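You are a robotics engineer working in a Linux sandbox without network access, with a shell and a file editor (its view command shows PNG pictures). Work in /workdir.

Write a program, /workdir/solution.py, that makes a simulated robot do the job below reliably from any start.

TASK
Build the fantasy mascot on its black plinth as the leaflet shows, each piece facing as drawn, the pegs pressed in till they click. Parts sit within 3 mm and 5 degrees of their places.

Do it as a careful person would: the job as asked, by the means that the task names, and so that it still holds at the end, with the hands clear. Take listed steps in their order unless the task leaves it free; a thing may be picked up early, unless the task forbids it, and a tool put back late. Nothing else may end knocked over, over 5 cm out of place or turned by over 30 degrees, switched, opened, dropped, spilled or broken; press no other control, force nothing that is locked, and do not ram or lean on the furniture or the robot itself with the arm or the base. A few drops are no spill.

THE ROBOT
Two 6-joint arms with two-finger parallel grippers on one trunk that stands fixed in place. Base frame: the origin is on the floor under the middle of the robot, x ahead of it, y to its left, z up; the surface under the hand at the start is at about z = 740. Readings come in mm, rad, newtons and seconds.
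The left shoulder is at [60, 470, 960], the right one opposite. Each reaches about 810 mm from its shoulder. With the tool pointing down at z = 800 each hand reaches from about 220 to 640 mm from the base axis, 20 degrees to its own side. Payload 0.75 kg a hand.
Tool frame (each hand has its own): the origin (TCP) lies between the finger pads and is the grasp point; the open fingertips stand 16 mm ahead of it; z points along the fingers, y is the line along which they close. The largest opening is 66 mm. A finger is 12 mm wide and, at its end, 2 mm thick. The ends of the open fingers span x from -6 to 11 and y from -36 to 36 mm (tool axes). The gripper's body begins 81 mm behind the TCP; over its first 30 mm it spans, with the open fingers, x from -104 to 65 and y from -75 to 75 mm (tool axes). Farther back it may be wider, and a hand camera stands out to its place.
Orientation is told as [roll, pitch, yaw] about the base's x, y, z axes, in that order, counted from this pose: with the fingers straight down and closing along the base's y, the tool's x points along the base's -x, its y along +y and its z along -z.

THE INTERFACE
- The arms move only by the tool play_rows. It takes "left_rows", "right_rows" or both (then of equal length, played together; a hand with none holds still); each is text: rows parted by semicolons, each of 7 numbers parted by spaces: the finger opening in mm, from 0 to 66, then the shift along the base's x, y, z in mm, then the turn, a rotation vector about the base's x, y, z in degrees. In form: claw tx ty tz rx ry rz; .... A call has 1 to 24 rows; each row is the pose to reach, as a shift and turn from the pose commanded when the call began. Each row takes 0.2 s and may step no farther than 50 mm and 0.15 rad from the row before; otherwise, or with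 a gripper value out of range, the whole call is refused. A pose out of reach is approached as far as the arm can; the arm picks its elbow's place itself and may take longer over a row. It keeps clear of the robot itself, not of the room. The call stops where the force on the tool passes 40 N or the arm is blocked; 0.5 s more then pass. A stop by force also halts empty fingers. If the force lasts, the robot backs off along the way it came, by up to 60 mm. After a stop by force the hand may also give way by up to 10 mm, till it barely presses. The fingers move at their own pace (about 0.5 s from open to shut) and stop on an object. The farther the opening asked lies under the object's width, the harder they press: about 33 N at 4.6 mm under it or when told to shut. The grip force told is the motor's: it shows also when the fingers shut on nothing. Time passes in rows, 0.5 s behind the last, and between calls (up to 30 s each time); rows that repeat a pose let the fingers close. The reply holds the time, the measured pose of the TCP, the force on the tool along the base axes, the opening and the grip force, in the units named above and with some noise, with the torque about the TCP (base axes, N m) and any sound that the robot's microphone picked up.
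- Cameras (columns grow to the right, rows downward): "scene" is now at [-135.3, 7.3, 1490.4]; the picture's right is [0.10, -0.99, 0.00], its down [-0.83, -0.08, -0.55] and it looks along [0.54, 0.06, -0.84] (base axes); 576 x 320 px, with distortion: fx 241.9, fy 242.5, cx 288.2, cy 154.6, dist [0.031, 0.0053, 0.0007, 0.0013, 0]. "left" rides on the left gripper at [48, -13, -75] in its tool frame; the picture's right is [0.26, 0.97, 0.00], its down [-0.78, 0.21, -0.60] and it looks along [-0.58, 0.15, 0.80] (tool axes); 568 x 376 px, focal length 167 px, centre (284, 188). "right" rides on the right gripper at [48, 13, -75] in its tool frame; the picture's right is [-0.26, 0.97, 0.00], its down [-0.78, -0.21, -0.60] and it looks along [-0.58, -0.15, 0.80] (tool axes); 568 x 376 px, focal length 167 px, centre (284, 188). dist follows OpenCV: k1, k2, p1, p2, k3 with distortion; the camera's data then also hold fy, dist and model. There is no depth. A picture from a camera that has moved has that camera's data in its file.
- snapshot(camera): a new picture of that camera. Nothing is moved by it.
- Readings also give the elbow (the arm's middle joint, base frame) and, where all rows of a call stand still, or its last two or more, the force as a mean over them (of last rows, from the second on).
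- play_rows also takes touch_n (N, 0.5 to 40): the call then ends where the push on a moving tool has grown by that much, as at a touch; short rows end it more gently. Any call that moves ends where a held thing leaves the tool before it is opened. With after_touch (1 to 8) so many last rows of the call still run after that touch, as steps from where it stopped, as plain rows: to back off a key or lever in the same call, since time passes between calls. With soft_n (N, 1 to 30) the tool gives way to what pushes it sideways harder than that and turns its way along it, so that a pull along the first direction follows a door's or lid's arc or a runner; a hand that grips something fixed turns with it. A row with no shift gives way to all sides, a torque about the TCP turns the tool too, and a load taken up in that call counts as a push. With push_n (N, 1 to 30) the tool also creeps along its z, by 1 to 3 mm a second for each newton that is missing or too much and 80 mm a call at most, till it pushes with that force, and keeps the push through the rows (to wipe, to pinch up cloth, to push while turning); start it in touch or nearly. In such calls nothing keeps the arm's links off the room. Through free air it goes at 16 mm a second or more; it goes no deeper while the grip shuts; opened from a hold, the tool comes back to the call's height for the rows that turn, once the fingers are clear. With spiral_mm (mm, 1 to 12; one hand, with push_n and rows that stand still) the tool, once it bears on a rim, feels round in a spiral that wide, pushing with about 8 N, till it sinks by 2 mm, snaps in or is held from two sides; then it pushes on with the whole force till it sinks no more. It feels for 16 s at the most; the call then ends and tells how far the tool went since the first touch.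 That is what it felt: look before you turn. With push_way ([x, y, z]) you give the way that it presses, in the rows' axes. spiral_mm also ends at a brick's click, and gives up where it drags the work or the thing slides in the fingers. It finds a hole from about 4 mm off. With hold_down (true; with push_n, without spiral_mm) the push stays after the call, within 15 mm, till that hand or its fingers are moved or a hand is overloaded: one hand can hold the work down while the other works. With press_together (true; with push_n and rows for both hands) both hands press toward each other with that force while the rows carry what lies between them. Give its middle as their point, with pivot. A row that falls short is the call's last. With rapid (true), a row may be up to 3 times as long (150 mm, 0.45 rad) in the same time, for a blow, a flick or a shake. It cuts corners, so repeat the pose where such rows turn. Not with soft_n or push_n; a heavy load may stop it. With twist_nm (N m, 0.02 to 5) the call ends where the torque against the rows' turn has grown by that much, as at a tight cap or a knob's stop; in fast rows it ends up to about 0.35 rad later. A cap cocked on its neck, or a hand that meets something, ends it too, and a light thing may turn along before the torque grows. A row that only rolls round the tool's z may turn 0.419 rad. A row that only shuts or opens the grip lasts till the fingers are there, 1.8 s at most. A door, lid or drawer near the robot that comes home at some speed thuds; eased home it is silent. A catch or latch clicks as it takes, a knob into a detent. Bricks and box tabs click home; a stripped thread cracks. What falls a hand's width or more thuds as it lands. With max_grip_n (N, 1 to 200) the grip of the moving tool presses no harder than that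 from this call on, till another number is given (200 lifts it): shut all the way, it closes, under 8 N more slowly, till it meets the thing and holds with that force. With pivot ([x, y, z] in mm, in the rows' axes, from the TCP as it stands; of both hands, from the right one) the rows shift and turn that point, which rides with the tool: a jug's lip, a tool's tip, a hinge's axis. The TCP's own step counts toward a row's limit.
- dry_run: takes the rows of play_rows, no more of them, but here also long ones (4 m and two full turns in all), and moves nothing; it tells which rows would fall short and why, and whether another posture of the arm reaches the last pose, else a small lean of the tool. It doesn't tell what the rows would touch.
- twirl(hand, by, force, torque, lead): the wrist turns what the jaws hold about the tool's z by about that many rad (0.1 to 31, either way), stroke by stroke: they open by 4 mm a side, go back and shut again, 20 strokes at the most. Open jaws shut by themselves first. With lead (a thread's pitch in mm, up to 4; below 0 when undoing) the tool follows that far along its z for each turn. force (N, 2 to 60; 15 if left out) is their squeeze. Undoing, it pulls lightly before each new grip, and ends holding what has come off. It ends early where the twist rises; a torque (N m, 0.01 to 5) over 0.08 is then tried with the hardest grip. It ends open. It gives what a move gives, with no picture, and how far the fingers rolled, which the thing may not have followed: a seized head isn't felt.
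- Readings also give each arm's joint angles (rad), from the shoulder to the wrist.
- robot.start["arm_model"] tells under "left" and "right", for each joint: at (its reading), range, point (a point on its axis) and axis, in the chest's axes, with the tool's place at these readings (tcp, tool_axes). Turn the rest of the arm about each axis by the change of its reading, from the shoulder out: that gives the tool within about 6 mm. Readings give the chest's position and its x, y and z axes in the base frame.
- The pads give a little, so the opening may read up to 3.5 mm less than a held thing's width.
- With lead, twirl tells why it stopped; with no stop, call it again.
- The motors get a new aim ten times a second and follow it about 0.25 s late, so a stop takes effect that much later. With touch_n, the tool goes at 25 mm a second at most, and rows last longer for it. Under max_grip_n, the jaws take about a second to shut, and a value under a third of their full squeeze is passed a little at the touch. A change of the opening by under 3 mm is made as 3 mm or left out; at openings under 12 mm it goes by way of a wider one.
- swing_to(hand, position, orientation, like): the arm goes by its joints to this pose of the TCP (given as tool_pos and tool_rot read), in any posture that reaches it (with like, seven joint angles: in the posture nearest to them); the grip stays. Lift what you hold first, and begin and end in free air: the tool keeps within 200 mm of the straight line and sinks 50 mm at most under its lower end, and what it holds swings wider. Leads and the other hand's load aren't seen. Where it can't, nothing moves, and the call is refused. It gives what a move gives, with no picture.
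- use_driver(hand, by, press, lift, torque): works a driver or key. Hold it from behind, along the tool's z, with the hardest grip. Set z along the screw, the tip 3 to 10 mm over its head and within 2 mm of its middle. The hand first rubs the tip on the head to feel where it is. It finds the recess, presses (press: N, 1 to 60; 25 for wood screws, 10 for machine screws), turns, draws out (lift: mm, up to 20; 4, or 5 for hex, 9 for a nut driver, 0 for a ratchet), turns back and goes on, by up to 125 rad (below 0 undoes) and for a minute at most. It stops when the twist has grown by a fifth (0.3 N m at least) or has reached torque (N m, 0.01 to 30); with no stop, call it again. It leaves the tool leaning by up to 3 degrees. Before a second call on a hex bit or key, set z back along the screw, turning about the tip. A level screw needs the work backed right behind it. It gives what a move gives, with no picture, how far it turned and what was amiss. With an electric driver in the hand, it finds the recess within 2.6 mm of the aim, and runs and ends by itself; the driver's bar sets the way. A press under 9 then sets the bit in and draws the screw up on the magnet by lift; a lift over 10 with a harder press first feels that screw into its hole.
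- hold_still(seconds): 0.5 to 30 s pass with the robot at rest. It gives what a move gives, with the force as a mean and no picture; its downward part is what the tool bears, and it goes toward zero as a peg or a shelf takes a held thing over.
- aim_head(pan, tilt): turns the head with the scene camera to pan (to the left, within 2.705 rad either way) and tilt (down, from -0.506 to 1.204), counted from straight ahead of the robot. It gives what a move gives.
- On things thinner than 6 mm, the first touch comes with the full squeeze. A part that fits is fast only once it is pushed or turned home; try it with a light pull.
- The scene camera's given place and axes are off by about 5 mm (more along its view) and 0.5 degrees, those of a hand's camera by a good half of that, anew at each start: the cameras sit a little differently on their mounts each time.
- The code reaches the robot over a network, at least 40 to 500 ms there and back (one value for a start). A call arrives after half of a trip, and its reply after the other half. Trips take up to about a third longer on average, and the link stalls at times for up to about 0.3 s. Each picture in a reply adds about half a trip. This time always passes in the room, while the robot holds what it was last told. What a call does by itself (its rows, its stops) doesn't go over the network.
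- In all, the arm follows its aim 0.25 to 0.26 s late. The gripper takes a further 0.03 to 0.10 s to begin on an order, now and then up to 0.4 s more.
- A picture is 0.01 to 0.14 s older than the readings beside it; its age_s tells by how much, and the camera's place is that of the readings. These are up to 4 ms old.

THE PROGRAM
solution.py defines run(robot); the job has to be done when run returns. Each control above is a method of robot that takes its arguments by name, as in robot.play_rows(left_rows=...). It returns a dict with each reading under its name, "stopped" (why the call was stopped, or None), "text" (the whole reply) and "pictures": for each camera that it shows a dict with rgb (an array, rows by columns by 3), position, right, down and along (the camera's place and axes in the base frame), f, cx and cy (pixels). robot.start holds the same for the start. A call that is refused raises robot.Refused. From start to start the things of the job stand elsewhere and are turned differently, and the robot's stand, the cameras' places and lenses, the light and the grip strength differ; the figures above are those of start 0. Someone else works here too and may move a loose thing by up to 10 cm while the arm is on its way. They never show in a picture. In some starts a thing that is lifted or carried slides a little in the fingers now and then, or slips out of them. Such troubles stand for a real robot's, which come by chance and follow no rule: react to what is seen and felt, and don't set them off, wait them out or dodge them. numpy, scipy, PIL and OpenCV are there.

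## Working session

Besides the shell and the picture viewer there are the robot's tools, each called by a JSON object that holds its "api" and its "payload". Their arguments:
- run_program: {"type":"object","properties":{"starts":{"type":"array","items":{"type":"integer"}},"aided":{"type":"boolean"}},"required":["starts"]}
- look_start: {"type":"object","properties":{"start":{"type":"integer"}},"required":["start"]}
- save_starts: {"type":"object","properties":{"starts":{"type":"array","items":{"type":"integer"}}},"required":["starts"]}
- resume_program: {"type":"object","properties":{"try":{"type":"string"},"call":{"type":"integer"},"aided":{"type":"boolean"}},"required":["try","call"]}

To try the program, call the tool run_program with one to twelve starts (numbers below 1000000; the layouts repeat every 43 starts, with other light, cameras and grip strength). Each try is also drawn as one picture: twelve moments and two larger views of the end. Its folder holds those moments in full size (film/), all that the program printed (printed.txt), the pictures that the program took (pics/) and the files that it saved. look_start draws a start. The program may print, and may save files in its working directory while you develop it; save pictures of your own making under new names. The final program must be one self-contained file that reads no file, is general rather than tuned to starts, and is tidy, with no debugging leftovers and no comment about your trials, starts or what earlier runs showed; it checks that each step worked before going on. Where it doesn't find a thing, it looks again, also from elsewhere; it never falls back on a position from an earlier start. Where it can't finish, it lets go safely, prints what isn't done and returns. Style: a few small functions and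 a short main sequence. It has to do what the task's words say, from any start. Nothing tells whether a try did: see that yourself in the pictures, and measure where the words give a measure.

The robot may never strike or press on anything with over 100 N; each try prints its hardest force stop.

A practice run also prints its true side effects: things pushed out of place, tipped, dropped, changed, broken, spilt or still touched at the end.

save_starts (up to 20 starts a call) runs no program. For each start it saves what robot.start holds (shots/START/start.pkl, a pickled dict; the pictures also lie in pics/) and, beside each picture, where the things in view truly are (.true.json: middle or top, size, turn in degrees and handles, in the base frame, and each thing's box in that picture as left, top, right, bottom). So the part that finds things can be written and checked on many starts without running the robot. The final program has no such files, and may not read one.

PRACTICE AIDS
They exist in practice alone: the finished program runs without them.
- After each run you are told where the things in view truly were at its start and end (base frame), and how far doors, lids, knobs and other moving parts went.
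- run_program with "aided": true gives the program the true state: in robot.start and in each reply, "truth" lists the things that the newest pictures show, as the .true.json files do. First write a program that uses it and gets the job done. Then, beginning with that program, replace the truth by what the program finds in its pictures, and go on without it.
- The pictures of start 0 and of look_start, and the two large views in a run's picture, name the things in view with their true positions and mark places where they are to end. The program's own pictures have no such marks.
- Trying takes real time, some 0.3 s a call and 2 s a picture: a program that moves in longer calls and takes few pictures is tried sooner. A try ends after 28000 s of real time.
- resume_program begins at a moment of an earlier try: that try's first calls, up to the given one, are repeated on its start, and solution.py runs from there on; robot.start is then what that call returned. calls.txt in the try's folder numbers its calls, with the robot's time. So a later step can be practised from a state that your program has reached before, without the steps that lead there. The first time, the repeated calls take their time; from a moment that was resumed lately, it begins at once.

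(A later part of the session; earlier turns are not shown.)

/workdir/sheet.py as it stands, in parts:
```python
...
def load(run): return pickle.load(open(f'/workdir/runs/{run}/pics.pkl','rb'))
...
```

```bash
cd /workdir && cat src/p_hands.py src/q_seat.py src/r_main.py
```

```text
# ---------------------------------------------------------------- picking up and handing over


def set_claw(arm, opening):
    arm.claw = float(opening)
    play({arm: [arm.aim]})


def steer(arm, T, pace=.3):
    """Moves the tool to a pose, and learns from what is left of the error."""
    glide(arm, T, pace=pace, still=True)
    arm.trim = arm.trim + .3 * np.clip(joints_for(arm.side, T) - arm.q, -.01, .01)


def take_hold(arm, thing, grasp):
    """Goes in from the pose behind a grasp and shuts the fingers on the piece."""
    T = thing.T @ grasp.G[0]
    for _ in range(4):
        steer(arm, T @ shift(z=-10), .4)
        if norm(apply(inv(T), arm.tool[:3, 3]) + 10 * UP) < 1.2:
            break
    for _ in range(2):
        glide(arm, T, pace=.2, still=True)
        say('  at grasp', change(T, arm.tool), arm.force)  # DEV
        if norm(arm.tool[:3, 3] - T[:3, 3]) < 1.3:
            break
    else:
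        play({arm: [resting_aim(arm, arm.q)]})
    opening, grip = arm.claw, inv(arm.tool) @ T @ inv(grasp.G[0])
    set_claw(arm, 0)
    say('  shut', thing.kind, arm.opening, grasp.width)  # DEV
    if not max(grasp.width[0] - 7, 2) < arm.opening < grasp.width[0] + 4:
        set_claw(arm, opening)
        glide(arm, arm.tool @ shift(z=-BACK), pace=.3)
        raise Trouble('the fingers missed the %s' % thing.kind)
    grip[1, 3] += grasp.G[0, :3, 1] @ (inv(grip)[:3, 3] - grasp.G[0, :3, 3])
    arm.load, arm.grip, arm.grasp = thing, grip, grasp


def let_go(arm, opening):
    arm.load = None
    set_claw(arm, opening)
    glide(arm, arm.tool @ shift(z=-12), arm.tool @ shift(z=-BACK), pace=.3)


def held(arm):
    """The grasp that a hand has now."""
    return arm.grasp._replace(G=inv(arm.grip)[None], cost=np.zeros(1))


def both_views(world):
    return [snapshot(world, name) for name in SIDES]


def check_hold(arm):
    if arm.opening < 1.5:
        kind, arm.load = arm.load.kind, None
        raise Trouble('the %s slipped out of the fingers' % kind)


def match(things, views, sway, spread, pivot, scatter):
    """Fits things, as one, to views. If that fails, poses scattered about a pivot are tried. Tells whether they match."""
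    starts, fronts = [thing.T for thing in things], [view.front(things) for view in views]
    result = fit([things], views, [spread], (3, 2, 1.4, 1.4, 1, 1, .7), sway, fronts)
    say('  match', things[0].kind, result.misfit, result.pixels, change(inv(pivot) @ starts[0], inv(pivot) @ things[0].T))  # DEV
    if result.misfit[0] < .4:
        return True
    moves = pivot @ step_pose(RANDOM.uniform(-1, 1, (40, 6)) * scatter) @ inv(pivot)
    groups = [things] + [[Thing(thing.kind, move @ T) for thing, T in zip(things, starts)] for move in moves]
    for grains, kept in (((3, 3, 2), 8), ((2, 1.4, 1.4), 2), ((1, 1, 1, .7, .7), 1)):
        results = [fit([group], views, [(6, .2)], grains, sway, fronts) for group in groups]
        seen = np.array([result.pixels[0] for result in results])
        misfits = np.array([result.misfit[0] for result in results]) + (seen < .4 * np.median(seen))
        groups = [groups[i] for i in np.argsort(misfits)[:kept]]
    say('  wide match', misfits, seen, change(inv(pivot) @ starts[0], inv(pivot) @ groups[0][0].T))  # DEV
    for thing, best, start in zip(things, groups[0], starts):
        thing.T = best.T if misfits.min() < .45 else start
    return misfits.min() < .45


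def leeway(arm, thing):
    """About what, and how far, a piece may have shifted and turned in a hand or on its own."""
    if arm:
        return arm.tool @ shift(PAD_MIDDLE, 0, 8), [10, 1, 10, .05, .6, .05]
    return shift(*thing.middle), [8, 8, 1, .03, .03, .3]


def fit_load(arm, views):
    """Measures how a piece sits in a hand, where it may have slid or swung."""
    check_hold(arm)
    sway = [(.3, .001) if view.arm is arm else (1.5, .005) for view in views]
    found = match([arm.load], views, sway, (2.5, .1), *leeway(arm, arm.load))
    arm.grip = inv(arm.tool) @ arm.load.T
    return found


def come_to(world, arm, thing, grasp, floor=None):
    """Takes an open hand to the pose behind a grasp, and looks at the piece from there."""
    arm.claw = crowding(Obstacles(world, [thing]), arm, grasp, thing.T, floor)[1][0]
    q = joints_for(arm.side, thing.T @ grasp.G[0] @ pose(p=np.outer([-BACK, 0], UP)))
    make_room(world, arm, *q)
    travel(world, arm, q[0])
    if not match([thing], [snapshot(world, arm.name)], (.3, .001), (2, .04), *leeway(None, thing)):
        raise Trouble('the %s is not where it was' % thing.kind)


def pick(world, thing, arm, grasp):
    come_to(world, arm, thing, grasp, floor_of(thing))
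    take_hold(arm, thing, grasp)
    glide(arm, shift(z=RISE) @ arm.tool, pace=.25)
    fit_load(arm, [snapshot(world, arm.name)])


def meeting(world, giver, grasp):
    """Joint angles of both arms for a hand-over, the taker's still behind its grasp; None if there are none."""
    taker, count = giver.other, 6000
    tools = pose(Rotation.random(count, RANDOM).as_matrix(), RANDOM.uniform([250, -170, 830], [520, 170, 1050], (count, 3)))
    back = pose(p=np.outer([0, -BACK], UP))[:, None]
    a, b = joints_for(giver.side, tools @ back), joints_for(taker.side, tools @ giver.grip @ grasp.G[0] @ back)
    costs = short_of(np.minimum(slack(a), slack(b)).min(0), .35, .08, .1) + tools[:, 2, 3] / 60 + (
        effort(a[0], giver.q) + effort(b[1], taker.q)) / 12
    obstacles = Obstacles(world, [giver.load])
    for i in np.argsort(costs)[:min(np.isfinite(costs).sum(), 80)]:
        ours, theirs = arm_balls(giver, a[0, i]), arm_balls(taker, b[0, i])
        if (min(obstacles.room(giver, a[:, i]).min(), obstacles.room(taker, b[:, i]).min()) > 24
                and min(between(ours[-6:], theirs), between(ours, theirs[-6:])) > 30):
            return a[0, i], b[1, i]


def hand_over(world, giver, grasp, postures):
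    taker, thing = giver.other, giver.load
    make_room(world, giver, postures[0])
    travel(world, giver, postures[0], still=True)
    taker.claw = min(grasp.passage[0] + 12, 66)
    travel(world, taker, postures[1], still=True)
    views = both_views(world)
    fit_load(giver, views)
    fit([[thing]], views, [(2, .02)], (1, .7, .7), [(.2, .001) if view.arm is taker else (1.5, .005) for view in views])
    take_hold(taker, thing, grasp)
    let_go(giver, np.clip(giver.grasp.passage[0] + 10, 12, 66))
    taker.note_pose(chain(taker.side, taker.reading)[0])
    fit_load(taker, both_views(world))


def bring(world, arm, goal):
    """Hands the held piece over till it is in a grasp that can seat it. Returns the arm that has it then."""
    for hand_overs in (2, 1, 1, 0):
        obstacles, kind = Obstacles(world, [arm.load]), arm.load.kind
        stay = seatable(obstacles, arm, kind, held(arm), goal, 1).cost.min(initial=np.inf)
        say('  stay', stay)  # DEV
        if stay < HAND_OVER + 1.5 or stay < np.inf and not hand_overs:
            return arm
        options = takers(obstacles, arm.other, kind, goal, hand_overs)
        costs = clash(held(arm), options)[0] + options.cost
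        say('  options', np.sort(costs)[:4])  # DEV
        for i in np.argsort(costs)[:min((costs < stay - 1).sum(), 8)]:
            postures = meeting(world, arm, options.take([i]))
            if postures:
                hand_over(world, arm, options.take([i]), postures)
                arm = arm.other
                break
        else:
            if stay < np.inf:
                return arm
    raise Trouble('no grasp can seat the %s' % kind)


def lay_down(world, arm):
    """Puts the held piece down on a free part of the table."""
    thing, count = arm.load, 4000
    R = spin(2, RANDOM.uniform(-np.pi, np.pi, count)) @ RANDOM.choice(rest_attitudes(thing.kind), count)
    heights = -(R[:, 2] @ hull_of(thing.kind).T).min(1)
    places = np.c_[RANDOM.uniform([240, -520], [560, 520], (count, 2)), TABLE + heights]
    poses, obstacles = pose(R, places - R @ middle_of(thing.kind)), Obstacles(world, [thing])
    free = obstacles.gaps(placed(poses, piece_balls(thing.kind)[::4]), 45, 0)
    ways = held(arm).take(np.zeros(count, int))._replace(G=poses @ inv(arm.grip))
    reach = norm(places[:, :2] - [60, 470 * arm.side])
    ways = ways.plus(strain(arm, ways, pose()) + short_of(free, 45, 8, 15) + heights / 4 + ((reach - 400) / 150) ** 2).varied(60)
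    way = best_of({arm: ways.plus(crowding(obstacles, arm, ways, pose())[0])})[1]
    q = joints_for(arm.side, shift(z=RISE) @ way.G[0])
    make_room(world, arm, q)
    travel(world, arm, q)
    glide(arm, way.G[0], pace=.15)
    let_go(arm, crowding(obstacles, arm, way, pose())[1][0])
# ---------------------------------------------------------------- seating a piece


def depth_of(kind):
    """How deep a piece's joint goes."""
    pegs = part_of(kind).get('pegs')
    return -pegs[0][3] if pegs else 12


def joint_of(kind):
    return np.array(JOINTS.get(kind, (0, 0, 0)), float)


def assembly(world):
    return [world.plinth] + [thing for thing in world.things if thing.seated]


def hosts_of(world, seat):
    """The things to go by in seating a piece."""
    host = host_of(world, seat)
    return [host] + [thing for thing in assembly(world) if seat.kind == 'body' and thing is not host]


def showing(obstacles, cameras, things, joint, reach):
    """How large the things' surfaces within about a reach of a joint show in cameras."""
    points = np.vstack([thing.points(2.) for thing in things])
    normals = np.vstack([cloud(thing.kind, 2.)[1] @ thing.T[:3, :3].T for thing in things])
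    worth = norm(normals) / (reach ** 2 + norm(points - joint) ** 2) ** 2
    chosen = RANDOM.choice(len(points), 24, p=worth / worth.sum())
    points, normals = points[chosen], unit(normals[chosen])
    x, y, z = np.moveaxis(apply(inv(cameras), points), -1, 0)
    rays, steps = unit(cameras[:, None, :3, 3] - points), np.cumsum(np.linspace(4, 9, 16))
    sizes = np.maximum((rays * normals).sum(-1), 0) * (np.abs(y + .58 * z) < .5 * z) * (np.abs(x) < 1.6 * z) * (130 / z) ** 2
    i, j = np.nonzero(sizes)
    lines = (points + 3 * normals)[j, None] + rays[i, j, None] * steps[:, None]
    sizes[i, j] *= obstacles.gaps(np.dstack([lines, np.tile(1.5 + steps / 25, (len(i), 1))]), 1) > 0
    return sizes.mean(1)


def watch(world, arm, groups, joint, views):
    """A picture that shows groups of things round a joint well, from another side than the given views; None if there is no way."""
    obstacles = Obstacles(world, [], [arm.other])
    q, sight = viewpoints(obstacles, arm, joint + 5 * UP, (115, 190), .1, 4000)
    q, sight = q[:250], sight[:250]
    cameras = chain(arm.side, q)[0] @ arm.lens
    costs = .02 * effort(q, arm.q) + sum(1.5 * (sight @ unit(joint - view.C[:3, 3])) ** 2 for view in views)
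    for things, reach in product(groups, (15, 70)):
        costs -= .5 * np.log(showing(obstacles, cameras, things, joint, reach) + .01)
    for i in np.argsort(costs)[:6]:
        way = route(obstacles, arm, q[i])
        if way is not None:
            say('  watch', len(q), costs[i].round(1), sight[i].round(2))  # DEV
            arm.trim = np.zeros(6)
            with suppress(Stopped):
                follow({arm: way}, still=True)
            return snapshot(world, arm.name)


def move_mascot(world, thing, before, moved):
    """Moves the rest of the mascot as one of its parts has moved."""
    for other in assembly(world):
        if other not in moved:
            other.T = thing.T @ inv(before) @ other.T


def measure(world, thing, hosts, views):
    """Fits a piece and what it goes on to views. Tells whether both match."""
    before, start, holder = hosts[0].T, thing.T, next((arm for arm in world.arms if arm.load is thing), None)
    for again in (False, True):
        result = fit([[thing], hosts], views, [(2, .04), (2, .01)], (2, 1.4, 1, 1, .7, .7, .7), (1.2, .004))
        say('  measure', result.misfit, result.pixels, 'piece', change(start, thing.T), 'host', change(before, hosts[0].T))  # DEV
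        if result.misfit.max() < .38 or again:
            break
        if result.misfit[1] > .38:
            match(hosts, views, (1.2, .004), (4, .03), shift(*hosts[0].middle), [12, 12, 2, .01, .01, .1])
        if result.misfit[0] > .38:
            match([thing], views, (1.2, .004), (2.5, .1), *leeway(holder, thing))
    move_mascot(world, hosts[0], before, hosts + [thing])
    if holder:
        holder.grip = inv(holder.tool) @ thing.T
    return result.misfit.max() < .48


def sight_joint(world, arm, seat):
    """Measures the held piece against its seat in the hand's own picture and in two of the other hand."""
    hosts, views = hosts_of(world, seat), [snapshot(world, arm.name)]
    check_hold(arm)
    joint = apply(goal_of(world, seat), joint_of(seat.kind)) + 4 * UP
    for count in range(4):
        view = watch(world, arm.other, [[arm.load], hosts], joint, views[1:])
        views += [view] if view else []
        if count and measure(world, arm.load, hosts, views):
            return goal_of(world, seat)
    raise Trouble('the %s or its seat is not to be seen' % seat.kind)


def pushing(arm, point, force):
    """By how much the aims must lead the joints for the hand to push at a point with a force."""
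    return jacobian(arm.side, arm.q, point)[:3].T @ force / 1000 / STIFFNESS


def offset_of(thing, goal):
    """Where the end of a piece's joint is, from where it belongs, and how the piece is turned."""
    T, tip = inv(goal) @ thing.T, joint_of(thing.kind) - depth_of(thing.kind) * UP
    return apply(T, tip) - tip, turn_of(T[:3, :3])


def line_up(arm, goal, height):
    """Steers the held piece to a height over a pose."""
    for count in range(7):
        off, turned = offset_of(arm.load, goal)
        say('    off', off.round(2), np.degrees(turned).round(1))  # DEV
        if norm(off[:2]) < .5 + .1 * count and abs(off[2] - height) < 2.2 and norm(turned) < .02:
            break
        steer(arm, goal @ shift(z=height) @ inv(arm.grip))


def entered(thing, goal):
    off = offset_of(thing, goal)[0]
    return off[2] < depth_of(thing.kind) - 3 and norm(off[:2]) < 2.5


def lower_in(arm, goal):
    """Lowers the held piece toward a pose, and again if the arm strayed. Tells whether it went in."""
    depth = depth_of(arm.load.kind)
    for _ in range(4):
        line_up(arm, goal, depth + 5)
        glide(arm, goal @ shift(z=.45 * depth) @ inv(arm.grip), pace=.12)
        off = offset_of(arm.load, goal)[0]
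        say('  in?', entered(arm.load, goal), off.round(1), arm.force)  # DEV
        if entered(arm.load, goal):
            return True
        glide(arm, shift(z=depth + 6 - off[2]) @ arm.tool, pace=.2, still=True)
        if norm(off[:2]) < .8:
            break
    return False


def insert(world, arm, seat):
    """Puts the held piece's joint into its seat, and returns the pose in which it belongs."""
    thing, depth, goal = arm.load, depth_of(seat.kind), goal_of(world, seat)
    q = joints_for(arm.side, goal @ pose(p=np.outer([depth + 12, 0], UP)) @ inv(arm.grip))
    make_room(world, arm, *q)
    travel(world, arm, q[0], still=True)
    for attempt in range(6):
        goal = sight_joint(world, arm, seat)
        if lower_in(arm, goal @ pose(p=spin(2, 2.4 * attempt)[0] * .3 * attempt)):
            glide(arm, goal @ shift(z=1) @ inv(arm.grip), pace=.15, still=True)
            say('  down', *offset_of(thing, goal))  # DEV
            measure(world, thing, hosts_of(world, seat), both_views(world))
            goal = goal_of(world, seat)
            say('  seen', *offset_of(thing, goal))  # DEV
            if entered(thing, goal):
                return goal
            glide(arm, shift(z=depth + 8) @ arm.tool, pace=.2, still=True)
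    raise Trouble('the %s did not find its hole' % seat.kind)


def press(arm, T, point, clicks, slide=8):
    """Pushes down from the tool's pose T, harder and harder, till so many clicks have been heard or the fingers slide."""
    rest, start = resting_aim(arm, joints_for(arm.side, T)), None
    for force in (6, 10, 13, 16, 19, 22, 25, 28, 31):
        if arm.clicks >= clicks:
            break
        reply = play({arm: np.linspace(arm.aim, rest + pushing(arm, point, -force * UP), 3)[1:]}, rest=0)
        start = arm.tool if start is None else start
        moved = apply(arm.tool @ inv(start), point) - point
        say('    press', force, moved.round(1), np.degrees(turn_of(arm.tool[:3, :3] @ T[:3, :3].T)).round(1), arm.force, arm.opening)  # DEV
        if cut_short(reply):
            arm.resync()
        if cut_short(reply) or norm(moved) > slide:
            break
    play({arm: np.linspace(arm.aim, resting_aim(arm, arm.q), 4)[1:]})


def press_held(world, arm, goal, clicks):
    """Presses the held piece in and lets go of it."""
    thing = arm.load
    press(arm, goal @ shift(z=.5) @ inv(arm.grip), apply(arm.tool, np.array([PAD_MIDDLE, 0, 8])), clicks, 8 if arm.grasp.wedge[0] > .12 else 3)
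    let_go(arm, crowding(Obstacles(world, [thing]), arm, held(arm), thing.T)[1][0])
    thing.T = goal


def best_of(options):
    """The arm with the best of its grasps, and that grasp."""
    arm = min(options, key=lambda arm: options[arm].cost.min(initial=np.inf))
    if not len(options[arm].cost):
        raise Trouble('no hand can get at the piece')
    return arm, options[arm].take([options[arm].cost.argmin()])


def press_anew(world, thing, goal, tried, clicks):
    """Takes a piece that stands loose in its seat where it widens under the fingers, and presses again."""
    grasps, obstacles = unlike(grasps_of(thing.kind), tried), Obstacles(world, [thing])
    grasps = grasps.plus((np.clip(.3 - grasps.wedge, 0, .6) / .15) ** 2)
    arm, grasp = best_of({arm: seatable(obstacles, arm, thing.kind, grasps, goal, 200) for arm in world.arms})
    say('  ANEW', arm.name, tell(grasp))  # DEV
    tried.append(grasp.G[0])
    come_to(world, arm, thing, grasp)
    take_hold(arm, thing, grasp)
    fit_load(arm, [snapshot(world, arm.name)])
    press_held(world, arm, goal, clicks)


def poke(world, thing, spot, clicks):
    """Presses on top of a piece with the shut fingertips."""
    points = cloud(thing.kind, 1.)[0]
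    top = points[norm(points[:, :2] - spot) < 6, 2].max()
    R = Rotation.random(3000, RANDOM).as_matrix()
    R = R[R[:, 2, 2] < -.5]
    G = pose(R, np.c_[np.tile(spot, (len(R), 1)), top + np.abs(R[:, 2, :2]) @ [6, 2]]) @ shift(-PAD_MIDDLE, 0, -16)
    pokes, obstacles = Grasps(G, *np.zeros((3, len(G))), 3 + 3 * R[:, 2, 2]), Obstacles(world, [thing])
    options = {arm: pokes.plus(strain(arm, pokes, thing.T)).varied(60) for arm in world.arms}
    arm, way = best_of({arm: found.plus(crowding(obstacles, arm, found, thing.T)[0]) for arm, found in options.items()})
    say('  POKE', arm.name, spot, tell(way))  # DEV
    T, arm.claw = thing.T @ way.G[0], 0.
    q = joints_for(arm.side, shift(z=RISE) @ T)
    make_room(world, arm, q)
    travel(world, arm, q)
    for height in (8, 6):
        steer(arm, shift(z=height) @ T)
    glide(arm, T, pace=.1)
    press(arm, T, apply(T, np.array([PAD_MIDDLE, 0, 16])), clicks)
    glide(arm, shift(z=RISE) @ T)


def seat_piece(world, arm, seat):
    thing, clicks = arm.load, arm.clicks + CLICKS.get(seat.kind, 1)
    goal, tried = insert(world, arm, seat), [inv(arm.grip)]
    press_held(world, arm, goal, clicks)
    report(world, thing, seat, arm.clicks - clicks)  # DEV
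    for spot in 2 * SPOTS.get(seat.kind, [None, None]):
        if arm.clicks >= clicks:
            break
        poke(world, thing, spot, clicks) if spot else press_anew(world, thing, goal, tried, clicks)
        report(world, thing, seat, arm.clicks - clicks)  # DEV
    thing.seated = True
    return arm.clicks >= clicks
# ---------------------------------------------------------------- the job


def survey(world):
    overview(world)
    sightings = calibrate_arms(world)
    views = sweep(world)
    world.racks = find_racks(views)
    take_stock(world, views + [sighting.view for sighting in sightings])


def hardest(world, seats):
    """The seat that suffers most if the others are filled before it."""
    def drawback(seat, others):
        obstacles = Obstacles(world, coming=[Thing(other.kind, goal_of(world, other)) for other in others if other is not seat])
        return min(seatable(obstacles, arm, seat.kind, grasps_of(seat.kind), goal_of(world, seat), 100).cost.min(initial=50)
                   for arm in world.arms)
    return seats[0] if len(seats) == 1 else max(seats, key=lambda seat: drawback(seat, seats) - drawback(seat, []))


def fetch(world, seat, tried):
    """Picks up a piece for a seat, and returns the arm that holds it."""
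    plans = [(*plan, thing) for thing in world.things if thing.kind == seat.kind and not thing.seated
             for plan in plan_picks(world, thing, goal_of(world, seat), tried)]
    if not plans:
        raise Trouble('no %s can be picked up' % seat.kind)
    _, arm, grasp, hand_overs, thing = min(plans, key=lambda plan: plan[0])
    say('PLAN', seat.kind, seat.place, arm.name, hand_overs, tell(grasp), describe(thing))  # DEV
    tried.append(grasp.G[0])
    pick(world, thing, arm, grasp)
    return arm


def clear_hands(world):
    """Lays down what the hands hold and takes them out of the way."""
    for arm in sorted(world.arms, key=lambda arm: arm.load is not None):
        if arm.load:
            glide(arm, shift(z=RISE) @ arm.tool, pace=.3)
            lay_down(world, arm)
        travel(world, arm, home(arm))


def fill(world, seat):
    tried = []
    for _ in range(3):
        try:
            arm = fetch(world, seat, tried)
            return seat_piece(world, bring(world, arm, goal_of(world, seat)), seat)
        except Trouble as trouble:
            trouble_dump(world, trouble)  # DEV
            clear_hands(world)
            world.things = [thing for thing in world.things if thing.kind != seat.kind or thing.seated]
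            take_stock(world, sweep(world))
    raise Trouble('the %s could not be fitted' % seat.kind)


def run(robot):
    robot = Spy(robot)  # DEV
    world = World(robot)
    survey(world)
    dump((world,), 'ck_survey_%d.pkl' % CLOCK[1])  # DEV
    say('FOUND', len(world.things) - 1)  # DEV
    for _, step in groupby(SEATS, lambda seat: seat.kind.split()[-1]):
        seats = list(step)
        while seats:
            seat = hardest(world, seats)
            seats.remove(seat)
            fill(world, seat)
            dump((world,), 'ck%d_%d.pkl' % (len(assembly(world)) - 1, CLOCK[1]))  # DEV
    clear_hands(world)
```

```bash
cd /workdir && cat dev.py L solution.py; ls runs | tail -30
```

```text
import glob,pickle,sys,time,os
for _f in sorted(glob.glob(os.environ.get('SRC','/workdir/src')+'/[a-y]_*.py')): exec(compile(open(_f).read(),_f,'exec'))
def show(im,f='a'): cv2.imwrite(f'/workdir/v/{f}.png',np.ascontiguousarray(np.clip(im,0,255).astype(np.uint8)[...,::-1]))
def sheet(ims,n):
    ims=list(ims); ims+=[ims[0]*0]*(-len(ims)%n); return np.vstack([np.hstack(ims[i:i+n]) for i in range(0,len(ims),n)])
def crop(im,c,r,out):
    s=out/(2*r); M=np.array([[s,0,out/2-s*c[0]],[0,s,out/2-s*c[1]]]); return cv2.warpAffine(im,M,(out,out),flags=cv2.INTER_CUBIC)
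np.set_printoptions(precision=3,suppress=True,linewidth=170)
LOG=[];MOVES=[];VIEWS=[]
def say(*a):
    with open('say.txt','a') as f: print('[%.0f %.0f]'%(CLOCK[0],time.process_time()),*a,file=f)
CLOCK=[0,0]
def note_move(arm,way,still): MOVES.append((arm.name,np.array(way),arm.aim,arm.q,arm.offset,arm.trim,still,arm.load and arm.load.kind,CLOCK[0]))
_snapshot=snapshot
def snapshot(world,name):
    v=_snapshot(world,name);v.call=CLOCK[1];VIEWS.append(v);del VIEWS[:-40];return v
class Spy:
    def __init__(s,r): s.r=r;s.start=r.start;s.Refused=r.Refused
    def __getattr__(s,n):
        def call(**k):
            o=getattr(s.r,n)(**k);CLOCK[1]+=1
            if 't' in o: CLOCK[0]=o['t']
            odd=[l for l in o.get('text','').split('\n') if l and not l.startswith(('t:','left_','right_','chest','stops so far','head pan','left joints','right joints'))]
            if odd and n not in('snapshot','dry_run'): say('   TEXT',CLOCK[1],n,odd)
            return o
        return call
def dump(obj,name):
    w=obj[0];r=w.robot;w.robot=None
    for a in w.arms: a.robot=None
    import io
    class P(pickle.Pickler):
        def persistent_id(s,o): return o.__name__ if isinstance(o,type) and globals().get(o.__name__) is o and o.__module__==__name__ else None
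    with open(name,'wb') as f: P(f).dump(obj)
    w.robot=r
    for a in w.arms: a.robot=r
def undump(name):
    class U(pickle.Unpickler):
        def persistent_load(s,n): return globals()[n]
    return U(open(name,'rb')).load()
NAME={'front leg':'front leg','big hind leg':'hind leg','ruffed neck':'neck','curved tail':'tail','tail flame':'flame','back spine':'spine','mascot head':'head','mascot body':'body','mascot plinth':'plinth'}
def describe(t):
    p=cloud(t.kind,2.)[0];c=apply(t.T,(p.min(0)+p.max(0))/2)
    return '%s %s yaw %.0f tilt %.0f low %.1f'%(t.kind,c.round(1),np.degrees(np.arctan2(t.T[1,0],t.T[0,0])),np.degrees(np.arccos(np.clip(t.T[2,2],-1,1))),t.points()[:,2].min())
def overlay(v,t,size=200,pad=1.):
    v.hook=lambda L:(L['image'],L['expected']*(.5+.5*L['free'][...,None]));o=compare(v,v.front([t]),cloud(t.kind,v.step(t,.6)),inv(v.C)@t.T,1,t.kind!='plinth');v.hook=None
    if o is None: return [np.zeros((size,size,3),np.uint8)]*2
    h,w=o[0].shape[:2];return [crop(np.clip(a*1.3,0,255).astype(np.uint8),(w/2,h/2),max(h,w)/2*pad,size) for a in o[:2]]
def change(A,B):
    d=step_of(inv(A)@B);return '%s mm %s deg'%(d[:3].round(1),np.degrees(d[3:]).round(1))
def ncalls(run): return int([l for l in open(f'/workdir/runs/{run}/calls.txt') if l.strip()][-1].split()[0].strip(':.'))
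def revive(path,robot):
    w=undump(path)[0];w.robot=Spy(robot)
    for a in w.arms: a.robot=w.robot;a.clicks=0;a.astray=False;a.note(robot.start)
    return w
def shots(views,things,name,size=260):
    ims=[]
    for v in views:
        ims.append(cv2.resize(v.image,(size*568//376,size)))
        for t in things: ims+=overlay(v,t,size)
    n=len(ims)//len(views);im=np.vstack([np.hstack(ims[i:i+n]) for i in range(0,len(ims),n)]);cv2.imwrite(name+'.png',np.ascontiguousarray(im[...,::-1]))
def topmap(w,s=1.):
    im=np.full((int(560*s),int(1300*s),3),200,np.uint8)
    P=lambda p:np.stack([(650-p[...,1])*s,(720-p[...,0])*s],-1).astype(np.int32)
    for d in w.decks(): cv2.fillConvexPoly(im,P(d),(150,130,100))
    cv2.polylines(im,[P(leaflet_corners(w.leaflet)[[0,1,5,4]])],True,(0,0,0))
    pts=np.vstack([t.points(1.) for t in w.things]);col=np.vstack([cloud(t.kind,1.)[2] for t in w.things]);o=np.argsort(pts[:,2])
    u=P(pts[o]);ok=(u>=0).all(1)&(u<im.shape[1::-1]).all(1);im[u[ok,1],u[ok,0]]=col[o][ok]
    u=P(w.clutter);ok=(u>=0).all(1)&(u<im.shape[1::-1]).all(1);im[u[ok,1],u[ok,0]]=(255,0,0)
    return im
def tell(g): return 'cost %.1f at %s z %s y %s w %.0f p %.0f wedge %.2f'%(g.cost[0],apply(g.G[0],np.array([4,0,10.])).round(0),g.G[0,:3,2].round(2),g.G[0,:3,1].round(2),g.width[0],g.passage[0],g.wedge[0])
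def report(w,thing,seat,missing):
    hosts=hosts_of(w,seat);keep=[t.T for t in [thing]+hosts]
    r=fit([[thing],hosts],both_views(w),[(2,.05),(2,.01)],(1.4,1,1,.7,.7))
    say('SEATED' if missing>=0 else 'NO SNAP %d'%missing,seat.kind,r.misfit,r.pixels,change(goal_of(w,seat),thing.T),(inv(hosts[0].T)@thing.T)[:3,3].round(1))
    for t,T in zip([thing]+hosts,keep): t.T=T
def underside(w,arm):
    t=arm.load;n=3000
    R=spin(2,RANDOM.uniform(-3.2,3.2,n))@turn(RANDOM.normal(size=(n,3))*(.3 if t.kind in('body','head') else 1))@arm.tool[:3,:3]
    T=pose(R,[400,60*arm.side,1040]);q=joints_for(arm.side,T);down=-(T@arm.grip)[:,:3,2]
    best=q[np.argmax(np.minimum(slack(q),.2)*10+down@[0,-arm.side*.8,0])]
    make_room(w,arm,best);travel(w,arm,best,still=True);o=arm.other;old=[];out=[]
    for k in range(4):
        q,sight=viewpoints(Obstacles(w,[],[arm]),o,apply(t.T,joint_of(t.kind)),(100,150),-1.3,30000)
        c=-4*sight@t.T[:3,2]+sum(5*np.maximum(.5-norm(sight-s),0) for s in old);i=np.argmin(c);old.append(sight[i])
        travel(w,o,q[i],still=True);V=both_views(w);fit_load(arm,V);out.append((V,t.T))
    dump((w,out),'under_%s.pkl'%t.kind);travel(w,o,home(o))
def trouble_dump(w,e):
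    import traceback
    say('TROUBLE',CLOCK[1],e,[f.name for f in traceback.extract_tb(e.__traceback__)]);dump((w,MOVES[-40:],VIEWS[-14:]),'trouble_%d.pkl'%CLOCK[1])
def full(robot):
    try: run(robot)
    finally:
        if VIEWS: dump((VIEWS[-1].world,MOVES,VIEWS),'state.pkl')
#!/bin/bash
# L [run] [pattern]: brief log
r=$(ls -d /workdir/runs/${1:-*}* | tail -1); grep -E -v "${2:-    off|  measure|    press|  watch}" $r/say.txt | cut -c1-210
import sys; sys.path.insert(0,'/workdir')
from dev import full as run
015_start39
015_start8
015_start9
016_start39
016_start8
017_start17
017_start19
017_start29
017_start32
017_start5
017_start9
018_start19
019_start0
020_start9
021_start9
022_start9
023_start9
024_start9
025_start9
026_start9
027_start9
028_start9
029_start9
030_start19
031_start19
032_start19
033_start19
034_start19
035_start0
035_start19
```

```bash
cd /workdir && ls runs/035_start0 runs/035_start0/film | head -60; grep -n -A60 "PLAN body" runs/035_start0/say.txt | grep -v "    off" | cut -c1-200 | head -120
```

```text
runs/035_start0:
calls.txt
ck1_228.pkl
ck2_277.pkl
ck3_342.pkl
ck4_393.pkl
ck5_508.pkl
ck6_538.pkl
ck7_626.pkl
ck8_656.pkl
ck9_763.pkl
ck_survey_171.pkl
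film
film.png
pics
printed.txt
say.txt
solution.py
state.pkl
trouble_674.pkl
trouble_763.pkl
trouble_808.pkl
trouble_852.pkl

runs/035_start0/film:
00_0s.png
01_55s.png
02_97s.png
03_157s.png
04_228s.png
05_362s.png
06_512s.png
07_744s.png
08_868s.png
09_1078s.png
10_1261s.png
11_1494s.png
210:[682 86] PLAN body (0.5, 0, 87.1) left 0 cost 3.4 at [-3. -0.  2.] z [ 0.54 -0.   -0.84] y [-0.  1. -0.] w 58 p 58 wedge -0.02 body [326.3  91.6 771.9] yaw 78 tilt 0 low 738.2
211-[692 89]   match body [0.15] [18251.] [-0.   0.1 -0.1] mm [-0.1 -0.2 -0.1] deg
212-[703 89]   at grasp [ 0.5  0.  -0.3] mm [0.1 0.2 0.2] deg [ 0.1 -0.5 -0.8]
213-[704 89]   shut body 57.7 [57.795]
214-[706 95]   match body [0.302] [43750.] [-0.2 -0.1  0.1] mm [ 0.3 -0.2  0.1] deg
215-[706 95]   stay 1.148606882552855
216-[720 96]   watch 183 3.2 [ 0.87  0.   -0.5 ]
217-[730 97]   watch 169 4.3 [ 0.79  0.11 -0.6 ]
218-[734 102]   measure [0.404 0.186] [72727. 21670.] piece [-0.5  0.6  0. ] mm [ 0.1  0.  -0.3] deg host [-0.4 -0.5 -1. ] mm [ 0.5  0.2 -0. ] deg
219-[734 103]   match body [0.226] [73212.] [-0.2 -0.2 -0. ] mm [ 0.  -0.1 -0. ] deg
220-[734 105]   measure [0.234 0.192] [73116. 22001.] piece [-0.7  0.6 -0.1] mm [ 0.1 -0.  -0.3] deg host [-0.5 -0.5 -1.1] mm [0.5 0.1 0. ] deg
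224-[747 105]   in? True [-0.6  0.3  3.3] [ 2.2 -1.2  2. ]
225-[749 105]   down [-0.655  0.268  1.183] [ 0.     0.004 -0.001]
226-[749 108]   measure [0.229 0.184] [66694.  5601.] piece [ 0.4 -0.4  0.3] mm [-0.1 -0.1  0.1] deg host [ 0.1 -0.1  0.6] mm [0. 0. 0.] deg
227-[749 108]   seen [-0.305 -0.321  1.677] [-0.002  0.001 -0.003]
228-[752 108]     press 6 [0. 0. 0.] [ 0.1 -0.  -0. ] [ 6.3 -5.8  4.5] 57.7
229-[754 108]     press 10 [0. 0. 0.] [ 0.1 -0.  -0. ] [ 0.3 -0.5  6.2] 57.7
230-[755 108]     press 13 [-0.1  0.1 -0.1] [ 0.1 -0.  -0. ] [ 6.  -6.6  8.4] 57.7
231-[756 108]     press 16 [-0.1  0.2 -0.1] [ 0.1 -0.  -0.1] [-1.5  1.   7.8] 57.7
232-[757 108]     press 19 [-0.   0.2 -0.2] [ 0.1 -0.  -0.1] [ 0.  -1.1 12.4] 57.7
233-[758 108]     press 22 [ 0.   0.1 -0.3] [ 0.1 -0.1  0. ] [ 2.2 -2.1 17.2] 57.7
234-[759 108]     press 25 [ 0.   0.1 -0.3] [ 0.3 -0.1  0. ] [ 5.1 -7.4 18. ] 57.7
235-[760 108]     press 28 [ 0.   0.1 -0.4] [ 0.3 -0.1  0. ] [ 2.  -2.6 20.1] 57.7
236-[761 108]     press 31 [ 0.3  0.3 -0.9] [ 0.3 -0.1  0. ] [ 8.6 -9.9 24.1] 57.7
237-[766 109] NO SNAP -4 body [0.226 0.203] [53065.  5347.] [-0.5  0.4 -1.6] mm [-0.  -0.2 -0.1] deg [-0.   0.4 85.5]
238-[766 109]   POKE left (-44, 0) cost 0.0 at [-44.  -1.  38.] z [ 0.07  0.11 -0.99] y [ 0.94 -0.35  0.03] w 0 p 0 wedge 0.00
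239-[786 109]     press 6 [ 0. -0.  0.] [ 0.3  0.5 -0.1] [-12.4  12.6  -1.5] 0.0
240-[787 109]     press 10 [ 0.5 -0.3 -0.3] [0.4 0.5 0. ] [ 7.2 -7.8 12.1] 0.0
241-[788 109]     press 13 [ 0.2 -0.  -0.4] [0.4 0.5 0. ] [-8.1  8.9  5.1] 0.0
242-[789 109]     press 16 [ 0.5 -0.2 -0.5] [ 0.5  0.5 -0. ] [ 4.9 -5.2 14.3] 0.0
243-[790 109]     press 19 [ 0.4 -0.2 -0.5] [ 0.5  0.5 -0. ] [-4.2  4.7 13.9] 0.0
244-[791 109]     press 22 [ 0.3 -0.1 -0.8] [ 0.5  0.5 -0. ] [-6.7  8.2 14.1] 0.0
245-[792 109]     press 25 [ 0.3 -0.  -0.8] [ 0.6  0.6 -0. ] [-6.7  7.3 16.1] 0.0
246-[794 109]     press 28 [ 0.3  0.1 -0.8] [ 0.5  0.5 -0. ] [-1.5  2.6 18.8] 0.0
247-[795 109]     press 31 [ 0.4  0.  -1. ] [ 0.7  0.5 -0. ] [-6.9  8.5 22.3] 0.0
248-[798 110] NO SNAP -4 body [0.1   0.162] [11725.  1713.] [-0.1  0.3 -0.5] mm [ 0.4  0.1 -0. ] deg [ 0.4  0.3 86.6]
249-[798 110]   POKE right (42, 0) cost 0.0 at [42. -0. 43.] z [-0.07  0.04 -1.  ] y [ 0.99  0.09 -0.07] w 0 p 0 wedge 0.00
250-[818 110]     press 6 [0. 0. 0.] [0.  0.1 0. ] [-5.5 -6.  -0.6] 0.0
251-[820 110]     press 10 [-0.4 -1.5 -2.9] [-0.5  0.3  0.1] [1.3 1.3 5. ] 0.0
252-[821 110]     press 13 [-0.4 -1.5 -3. ] [-0.4  0.3  0.1] [ 5.3  5.5 10.5] 0.0
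253-[822 110]     press 16 [-0.4 -1.5 -3. ] [-0.4  0.3  0.1] [ 1.7  1.6 12.5] 0.0
254-[823 110]     press 19 [-0.4 -1.5 -3. ] [-0.4  0.3  0.1] [-2.8 -2.7 13.6] 0.0
255-[824 110]     press 22 [-0.4 -1.6 -3. ] [-0.4  0.3  0.1] [-2.7 -2.4 17.2] 0.0
256-[825 110]     press 25 [-0.4 -1.7 -2.9] [-0.2  0.2  0.1] [-4.9 -4.8 16.4] 0.0
257-[826 110]     press 28 [-0.5 -1.7 -3. ] [-0.4  0.3  0.1] [-5.6 -6.7 18.4] 0.0
258-[827 110]     press 31 [-0.2 -1.6 -3.1] [-0.4  0.2  0.1] [-4.7 -4.4 25.4] 0.0
259-[830 111] NO SNAP -4 body [0.101 0.159] [11485.  2021.] [-0.1 -0.1  0.1] mm [ 0.5 -0.4  0.1] deg [ 0.4 -0.1 87.2]
260-[830 111]   POKE left (-44, 0) cost 0.1 at [-45.  -0.  38.] z [ 0.19  0.02 -0.98] y [0.38 0.92 0.09] w 0 p 0 wedge 0.00
261-[848 111]     press 6 [ 0. -0.  0.] [ 0.5  0.6 -0.2] [-10.8  11.   -2.4] 0.0
262-[849 111]     press 10 [ 0.7 -0.4 -0.4] [ 0.3  0.5 -0.1] [ 9.1 -8.7 10.3] 0.0
263-[850 111]     press 13 [ 0.6 -0.1 -0.5] [ 0.5  0.4 -0.1] [-5.9  5.9  5.9] 0.0
264-[851 111]     press 16 [ 0.8 -0.3 -0.6] [ 0.5  0.3 -0.2] [ 8.9 -9.5 14.7] 0.0
265-[852 111]     press 19 [ 0.7 -0.1 -0.6] [ 0.5  0.2 -0.1] [ 3.5 -2.9 14.5] 0.0
266-[854 111]     press 22 [ 0.8 -0.1 -0.7] [ 0.5  0.4 -0.1] [ 0.   0.2 16.6] 0.0
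267-[855 111]     press 25 [ 0.6  0.2 -0.7] [ 0.4  0.3 -0.1] [-3.7  3.  15.8] 0.0
268-[856 111]     press 28 [ 0.6  0.1 -0.8] [ 0.7  0.3 -0.2] [-7.8  7.5 19.4] 0.0
269-[857 111]     press 31 [ 0.8 -0.1 -0.9] [ 0.5  0.3 -0.2] [ 5.  -5.6 26.5] 0.0
270-[860 111] NO SNAP -4 body [0.16  0.277] [6240. 3284.] [ 0.6 -0.1  0.3] mm [ 0.4  1.  -0.2] deg [ 1.1 -0.1 87.4]
```

View /workdir/start0/pics/000_scene.png

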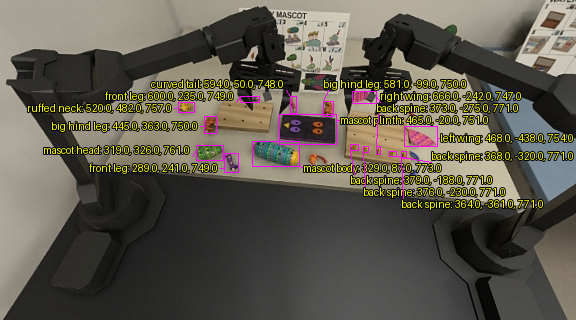

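View /workdir/runs/035_start0/film.png

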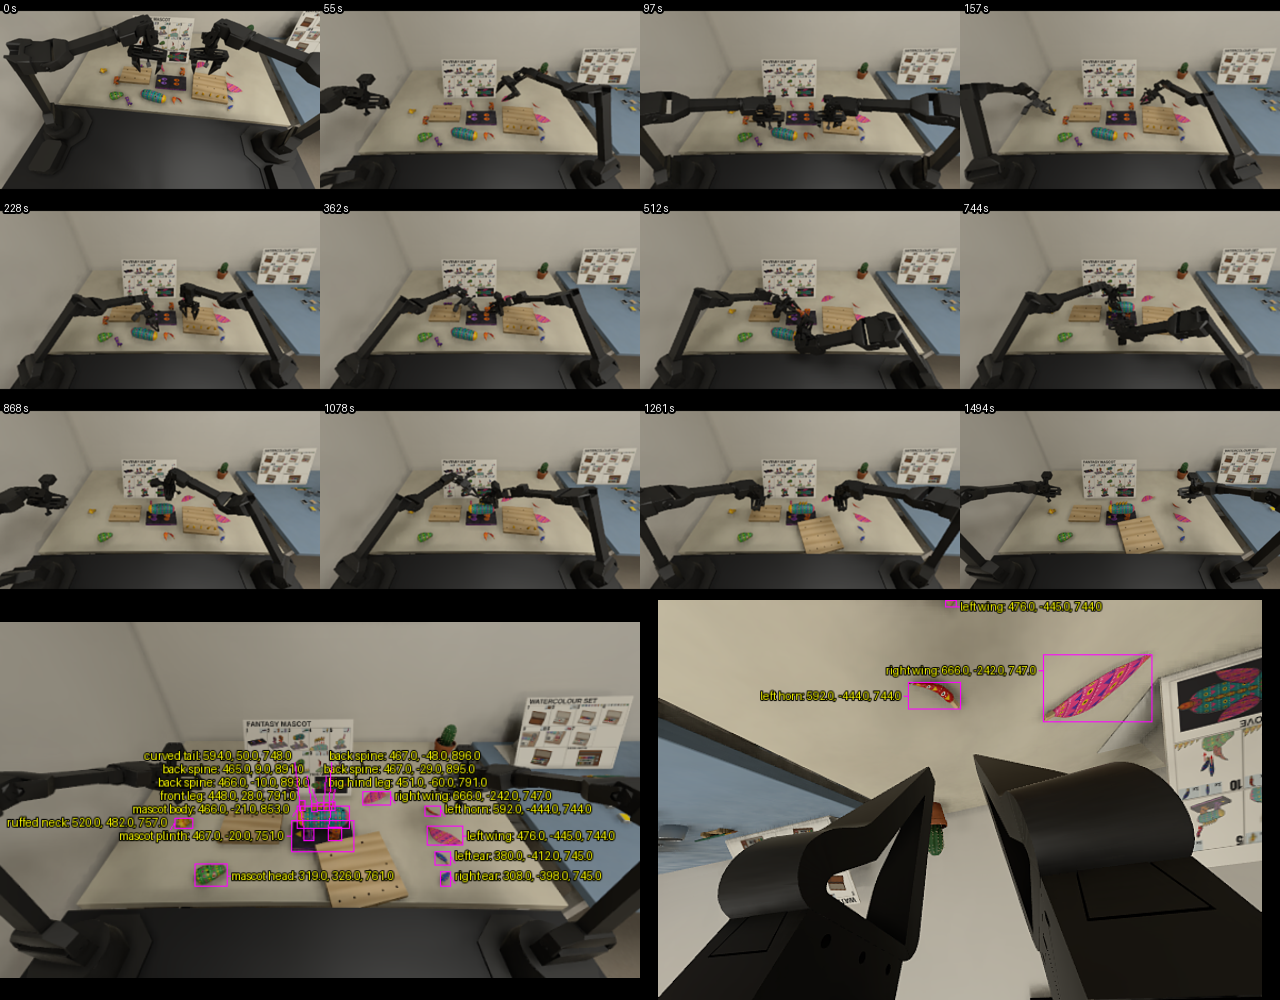

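```bash
cd /workdir && cat runs/035_start0/printed.txt | cut -c1-600; grep -n "snap" runs/035_start0/say.txt | cut -c1-250; ls runs/035_start0/pics | wc -l
```

```text
Traceback (most recent call last):
  File "/workdir/dev.py", line 91, in full
    try: run(robot)
         ~~~^^^^^^^
  File "/workdir/src/r_main.py", line 68, in run
    fill(world, seat)
    ~~~~^^^^^^^^^^^^^
  File "/workdir/src/r_main.py", line 54, in fill
    raise Trouble('the %s could not be fitted' % seat.kind)
dev.Trouble: the spine could not be fitted
100:[374 45]    TEXT 223 play_rows ['heard: snap']
133:[465 58]    TEXT 272 play_rows ['heard: snap']
172:[579 74]    TEXT 337 play_rows ['heard: snap']
207:[678 85]    TEXT 388 play_rows ['heard: snap']
302:[945 127]    TEXT 533 play_rows ['heard: snap']
368:[1135 150]    TEXT 621 play_rows ['heard: snap']
387:[1191 162]    TEXT 649 play_rows ['heard: snap']
431:[1364 184]    TEXT 758 play_rows ['heard: snap']
650
```

```bash
cd /workdir && ls v | head -80; ls shots/0 shots/0/pics; python3 -c "
import json;d=json.load(open('shots/0/pics/000_scene.true.json'));print(json.dumps(d)[:2500])"
```

```text
a.png
b.png
shots/0:
pics
start.pkl

shots/0/pics:
000_left.json
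000_left.png
000_left.true.json
000_right.json
000_right.png
000_right.true.json
000_scene.json
000_scene.png
000_scene.true.json
{"time_s": 0.0, "things": [{"name": "mascot plinth", "centre": [465.0, -20.0, 751.0], "size": [210.0, 110.0, 22.0], "yaw": -90.0, "tilt": 0, "foot_top_z": [740.0, 762.0], "box": [279, 114, 336, 144]}, {"name": "mascot body", "centre": [329.0, 87.0, 773.0], "size": [170.0, 58.0, 66.0], "yaw": 78.0, "tilt": 0, "foot_top_z": [740.0, 806.0], "box": [252, 141, 299, 166]}, {"name": "front leg", "centre": [600.0, 235.0, 749.0], "size": [32.0, 18.0, 82.0], "yaw": -2.0, "tilt": 90, "foot_top_z": [738.0, 760.0], "box": [240, 96, 259, 102]}, {"name": "front leg", "centre": [289.0, 241.0, 749.0], "size": [32.0, 18.0, 82.0], "yaw": 121.0, "tilt": 90, "foot_top_z": [738.0, 760.0], "box": [224, 153, 238, 172]}, {"name": "big hind leg", "centre": [445.0, 363.0, 750.0], "size": [43.0, 20.0, 82.0], "yaw": 91.0, "tilt": 89, "foot_top_z": [737.0, 762.0], "box": [204, 116, 216, 133]}, {"name": "big hind leg", "centre": [581.0, -99.0, 750.0], "size": [43.0, 20.0, 82.0], "yaw": -99.0, "tilt": 89, "foot_top_z": [737.0, 762.0], "box": [323, 101, 333, 116]}, {"name": "back spine", "centre": [379.0, -188.0, 771.0], "size": [18.0, 9.0, 44.0], "yaw": -95.0, "tilt": 1, "foot_top_z": [749.0, 793.0], "box": [350, 144, 358, 150]}, {"name": "back spine", "centre": [376.0, -230.0, 771.0], "size": [18.0, 9.0, 44.0], "yaw": 85.0, "tilt": 1, "foot_top_z": [749.0, 793.0], "box": [363, 146, 368, 152]}, {"name": "back spine", "centre": [373.0, -275.0, 771.0], "size": [18.0, 9.0, 44.0], "yaw": -5.0, "tilt": 1, "foot_top_z": [749.0, 793.0], "box": [376, 146, 380, 154]}, {"name": "back spine", "centre": [368.0, -320.0, 771.0], "size": [18.0, 9.0, 44.0], "yaw": -95.0, "tilt": 1, "foot_top_z":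 [749.0, 793.0], "box": [389, 151, 396, 156]}, {"name": "back spine", "centre": [364.0, -361.0, 771.0], "size": [18.0, 9.0, 44.0], "yaw": 85.0, "tilt": 1, "foot_top_z": [749.0, 793.0], "box": [401, 151, 406, 158]}, {"name": "ruffed neck", "centre": [520.0, 482.0, 757.0], "size": [38.0, 42.0, 68.0], "yaw": 104.0, "tilt": 59, "foot_top_z": [723.0, 791.0], "box": [178, 102, 194, 112]}, {"name": "curved tail", "centre": [594.0, 50.0, 748.0], "size": [38.0, 18.0, 92.0], "yaw": 87.0, "tilt": 93, "foot_top_z": [734.0, 763.0], "box": [290, 96, 296, 113]}, {"name": "left wing", "centre": [468.0, -438.0, 754.0], "size": [75.0, 41.0, 111.0], "yaw": -52.0, "tilt": 89, "foot_top_z": [727.0, 781.0], "box": [404, 126, 437, 146]}, {"name": "right wing", "centre": [666.0, -242.0, 747.0], "size": [75.0, 41.0, 111.0], "yaw": 178.0,
```

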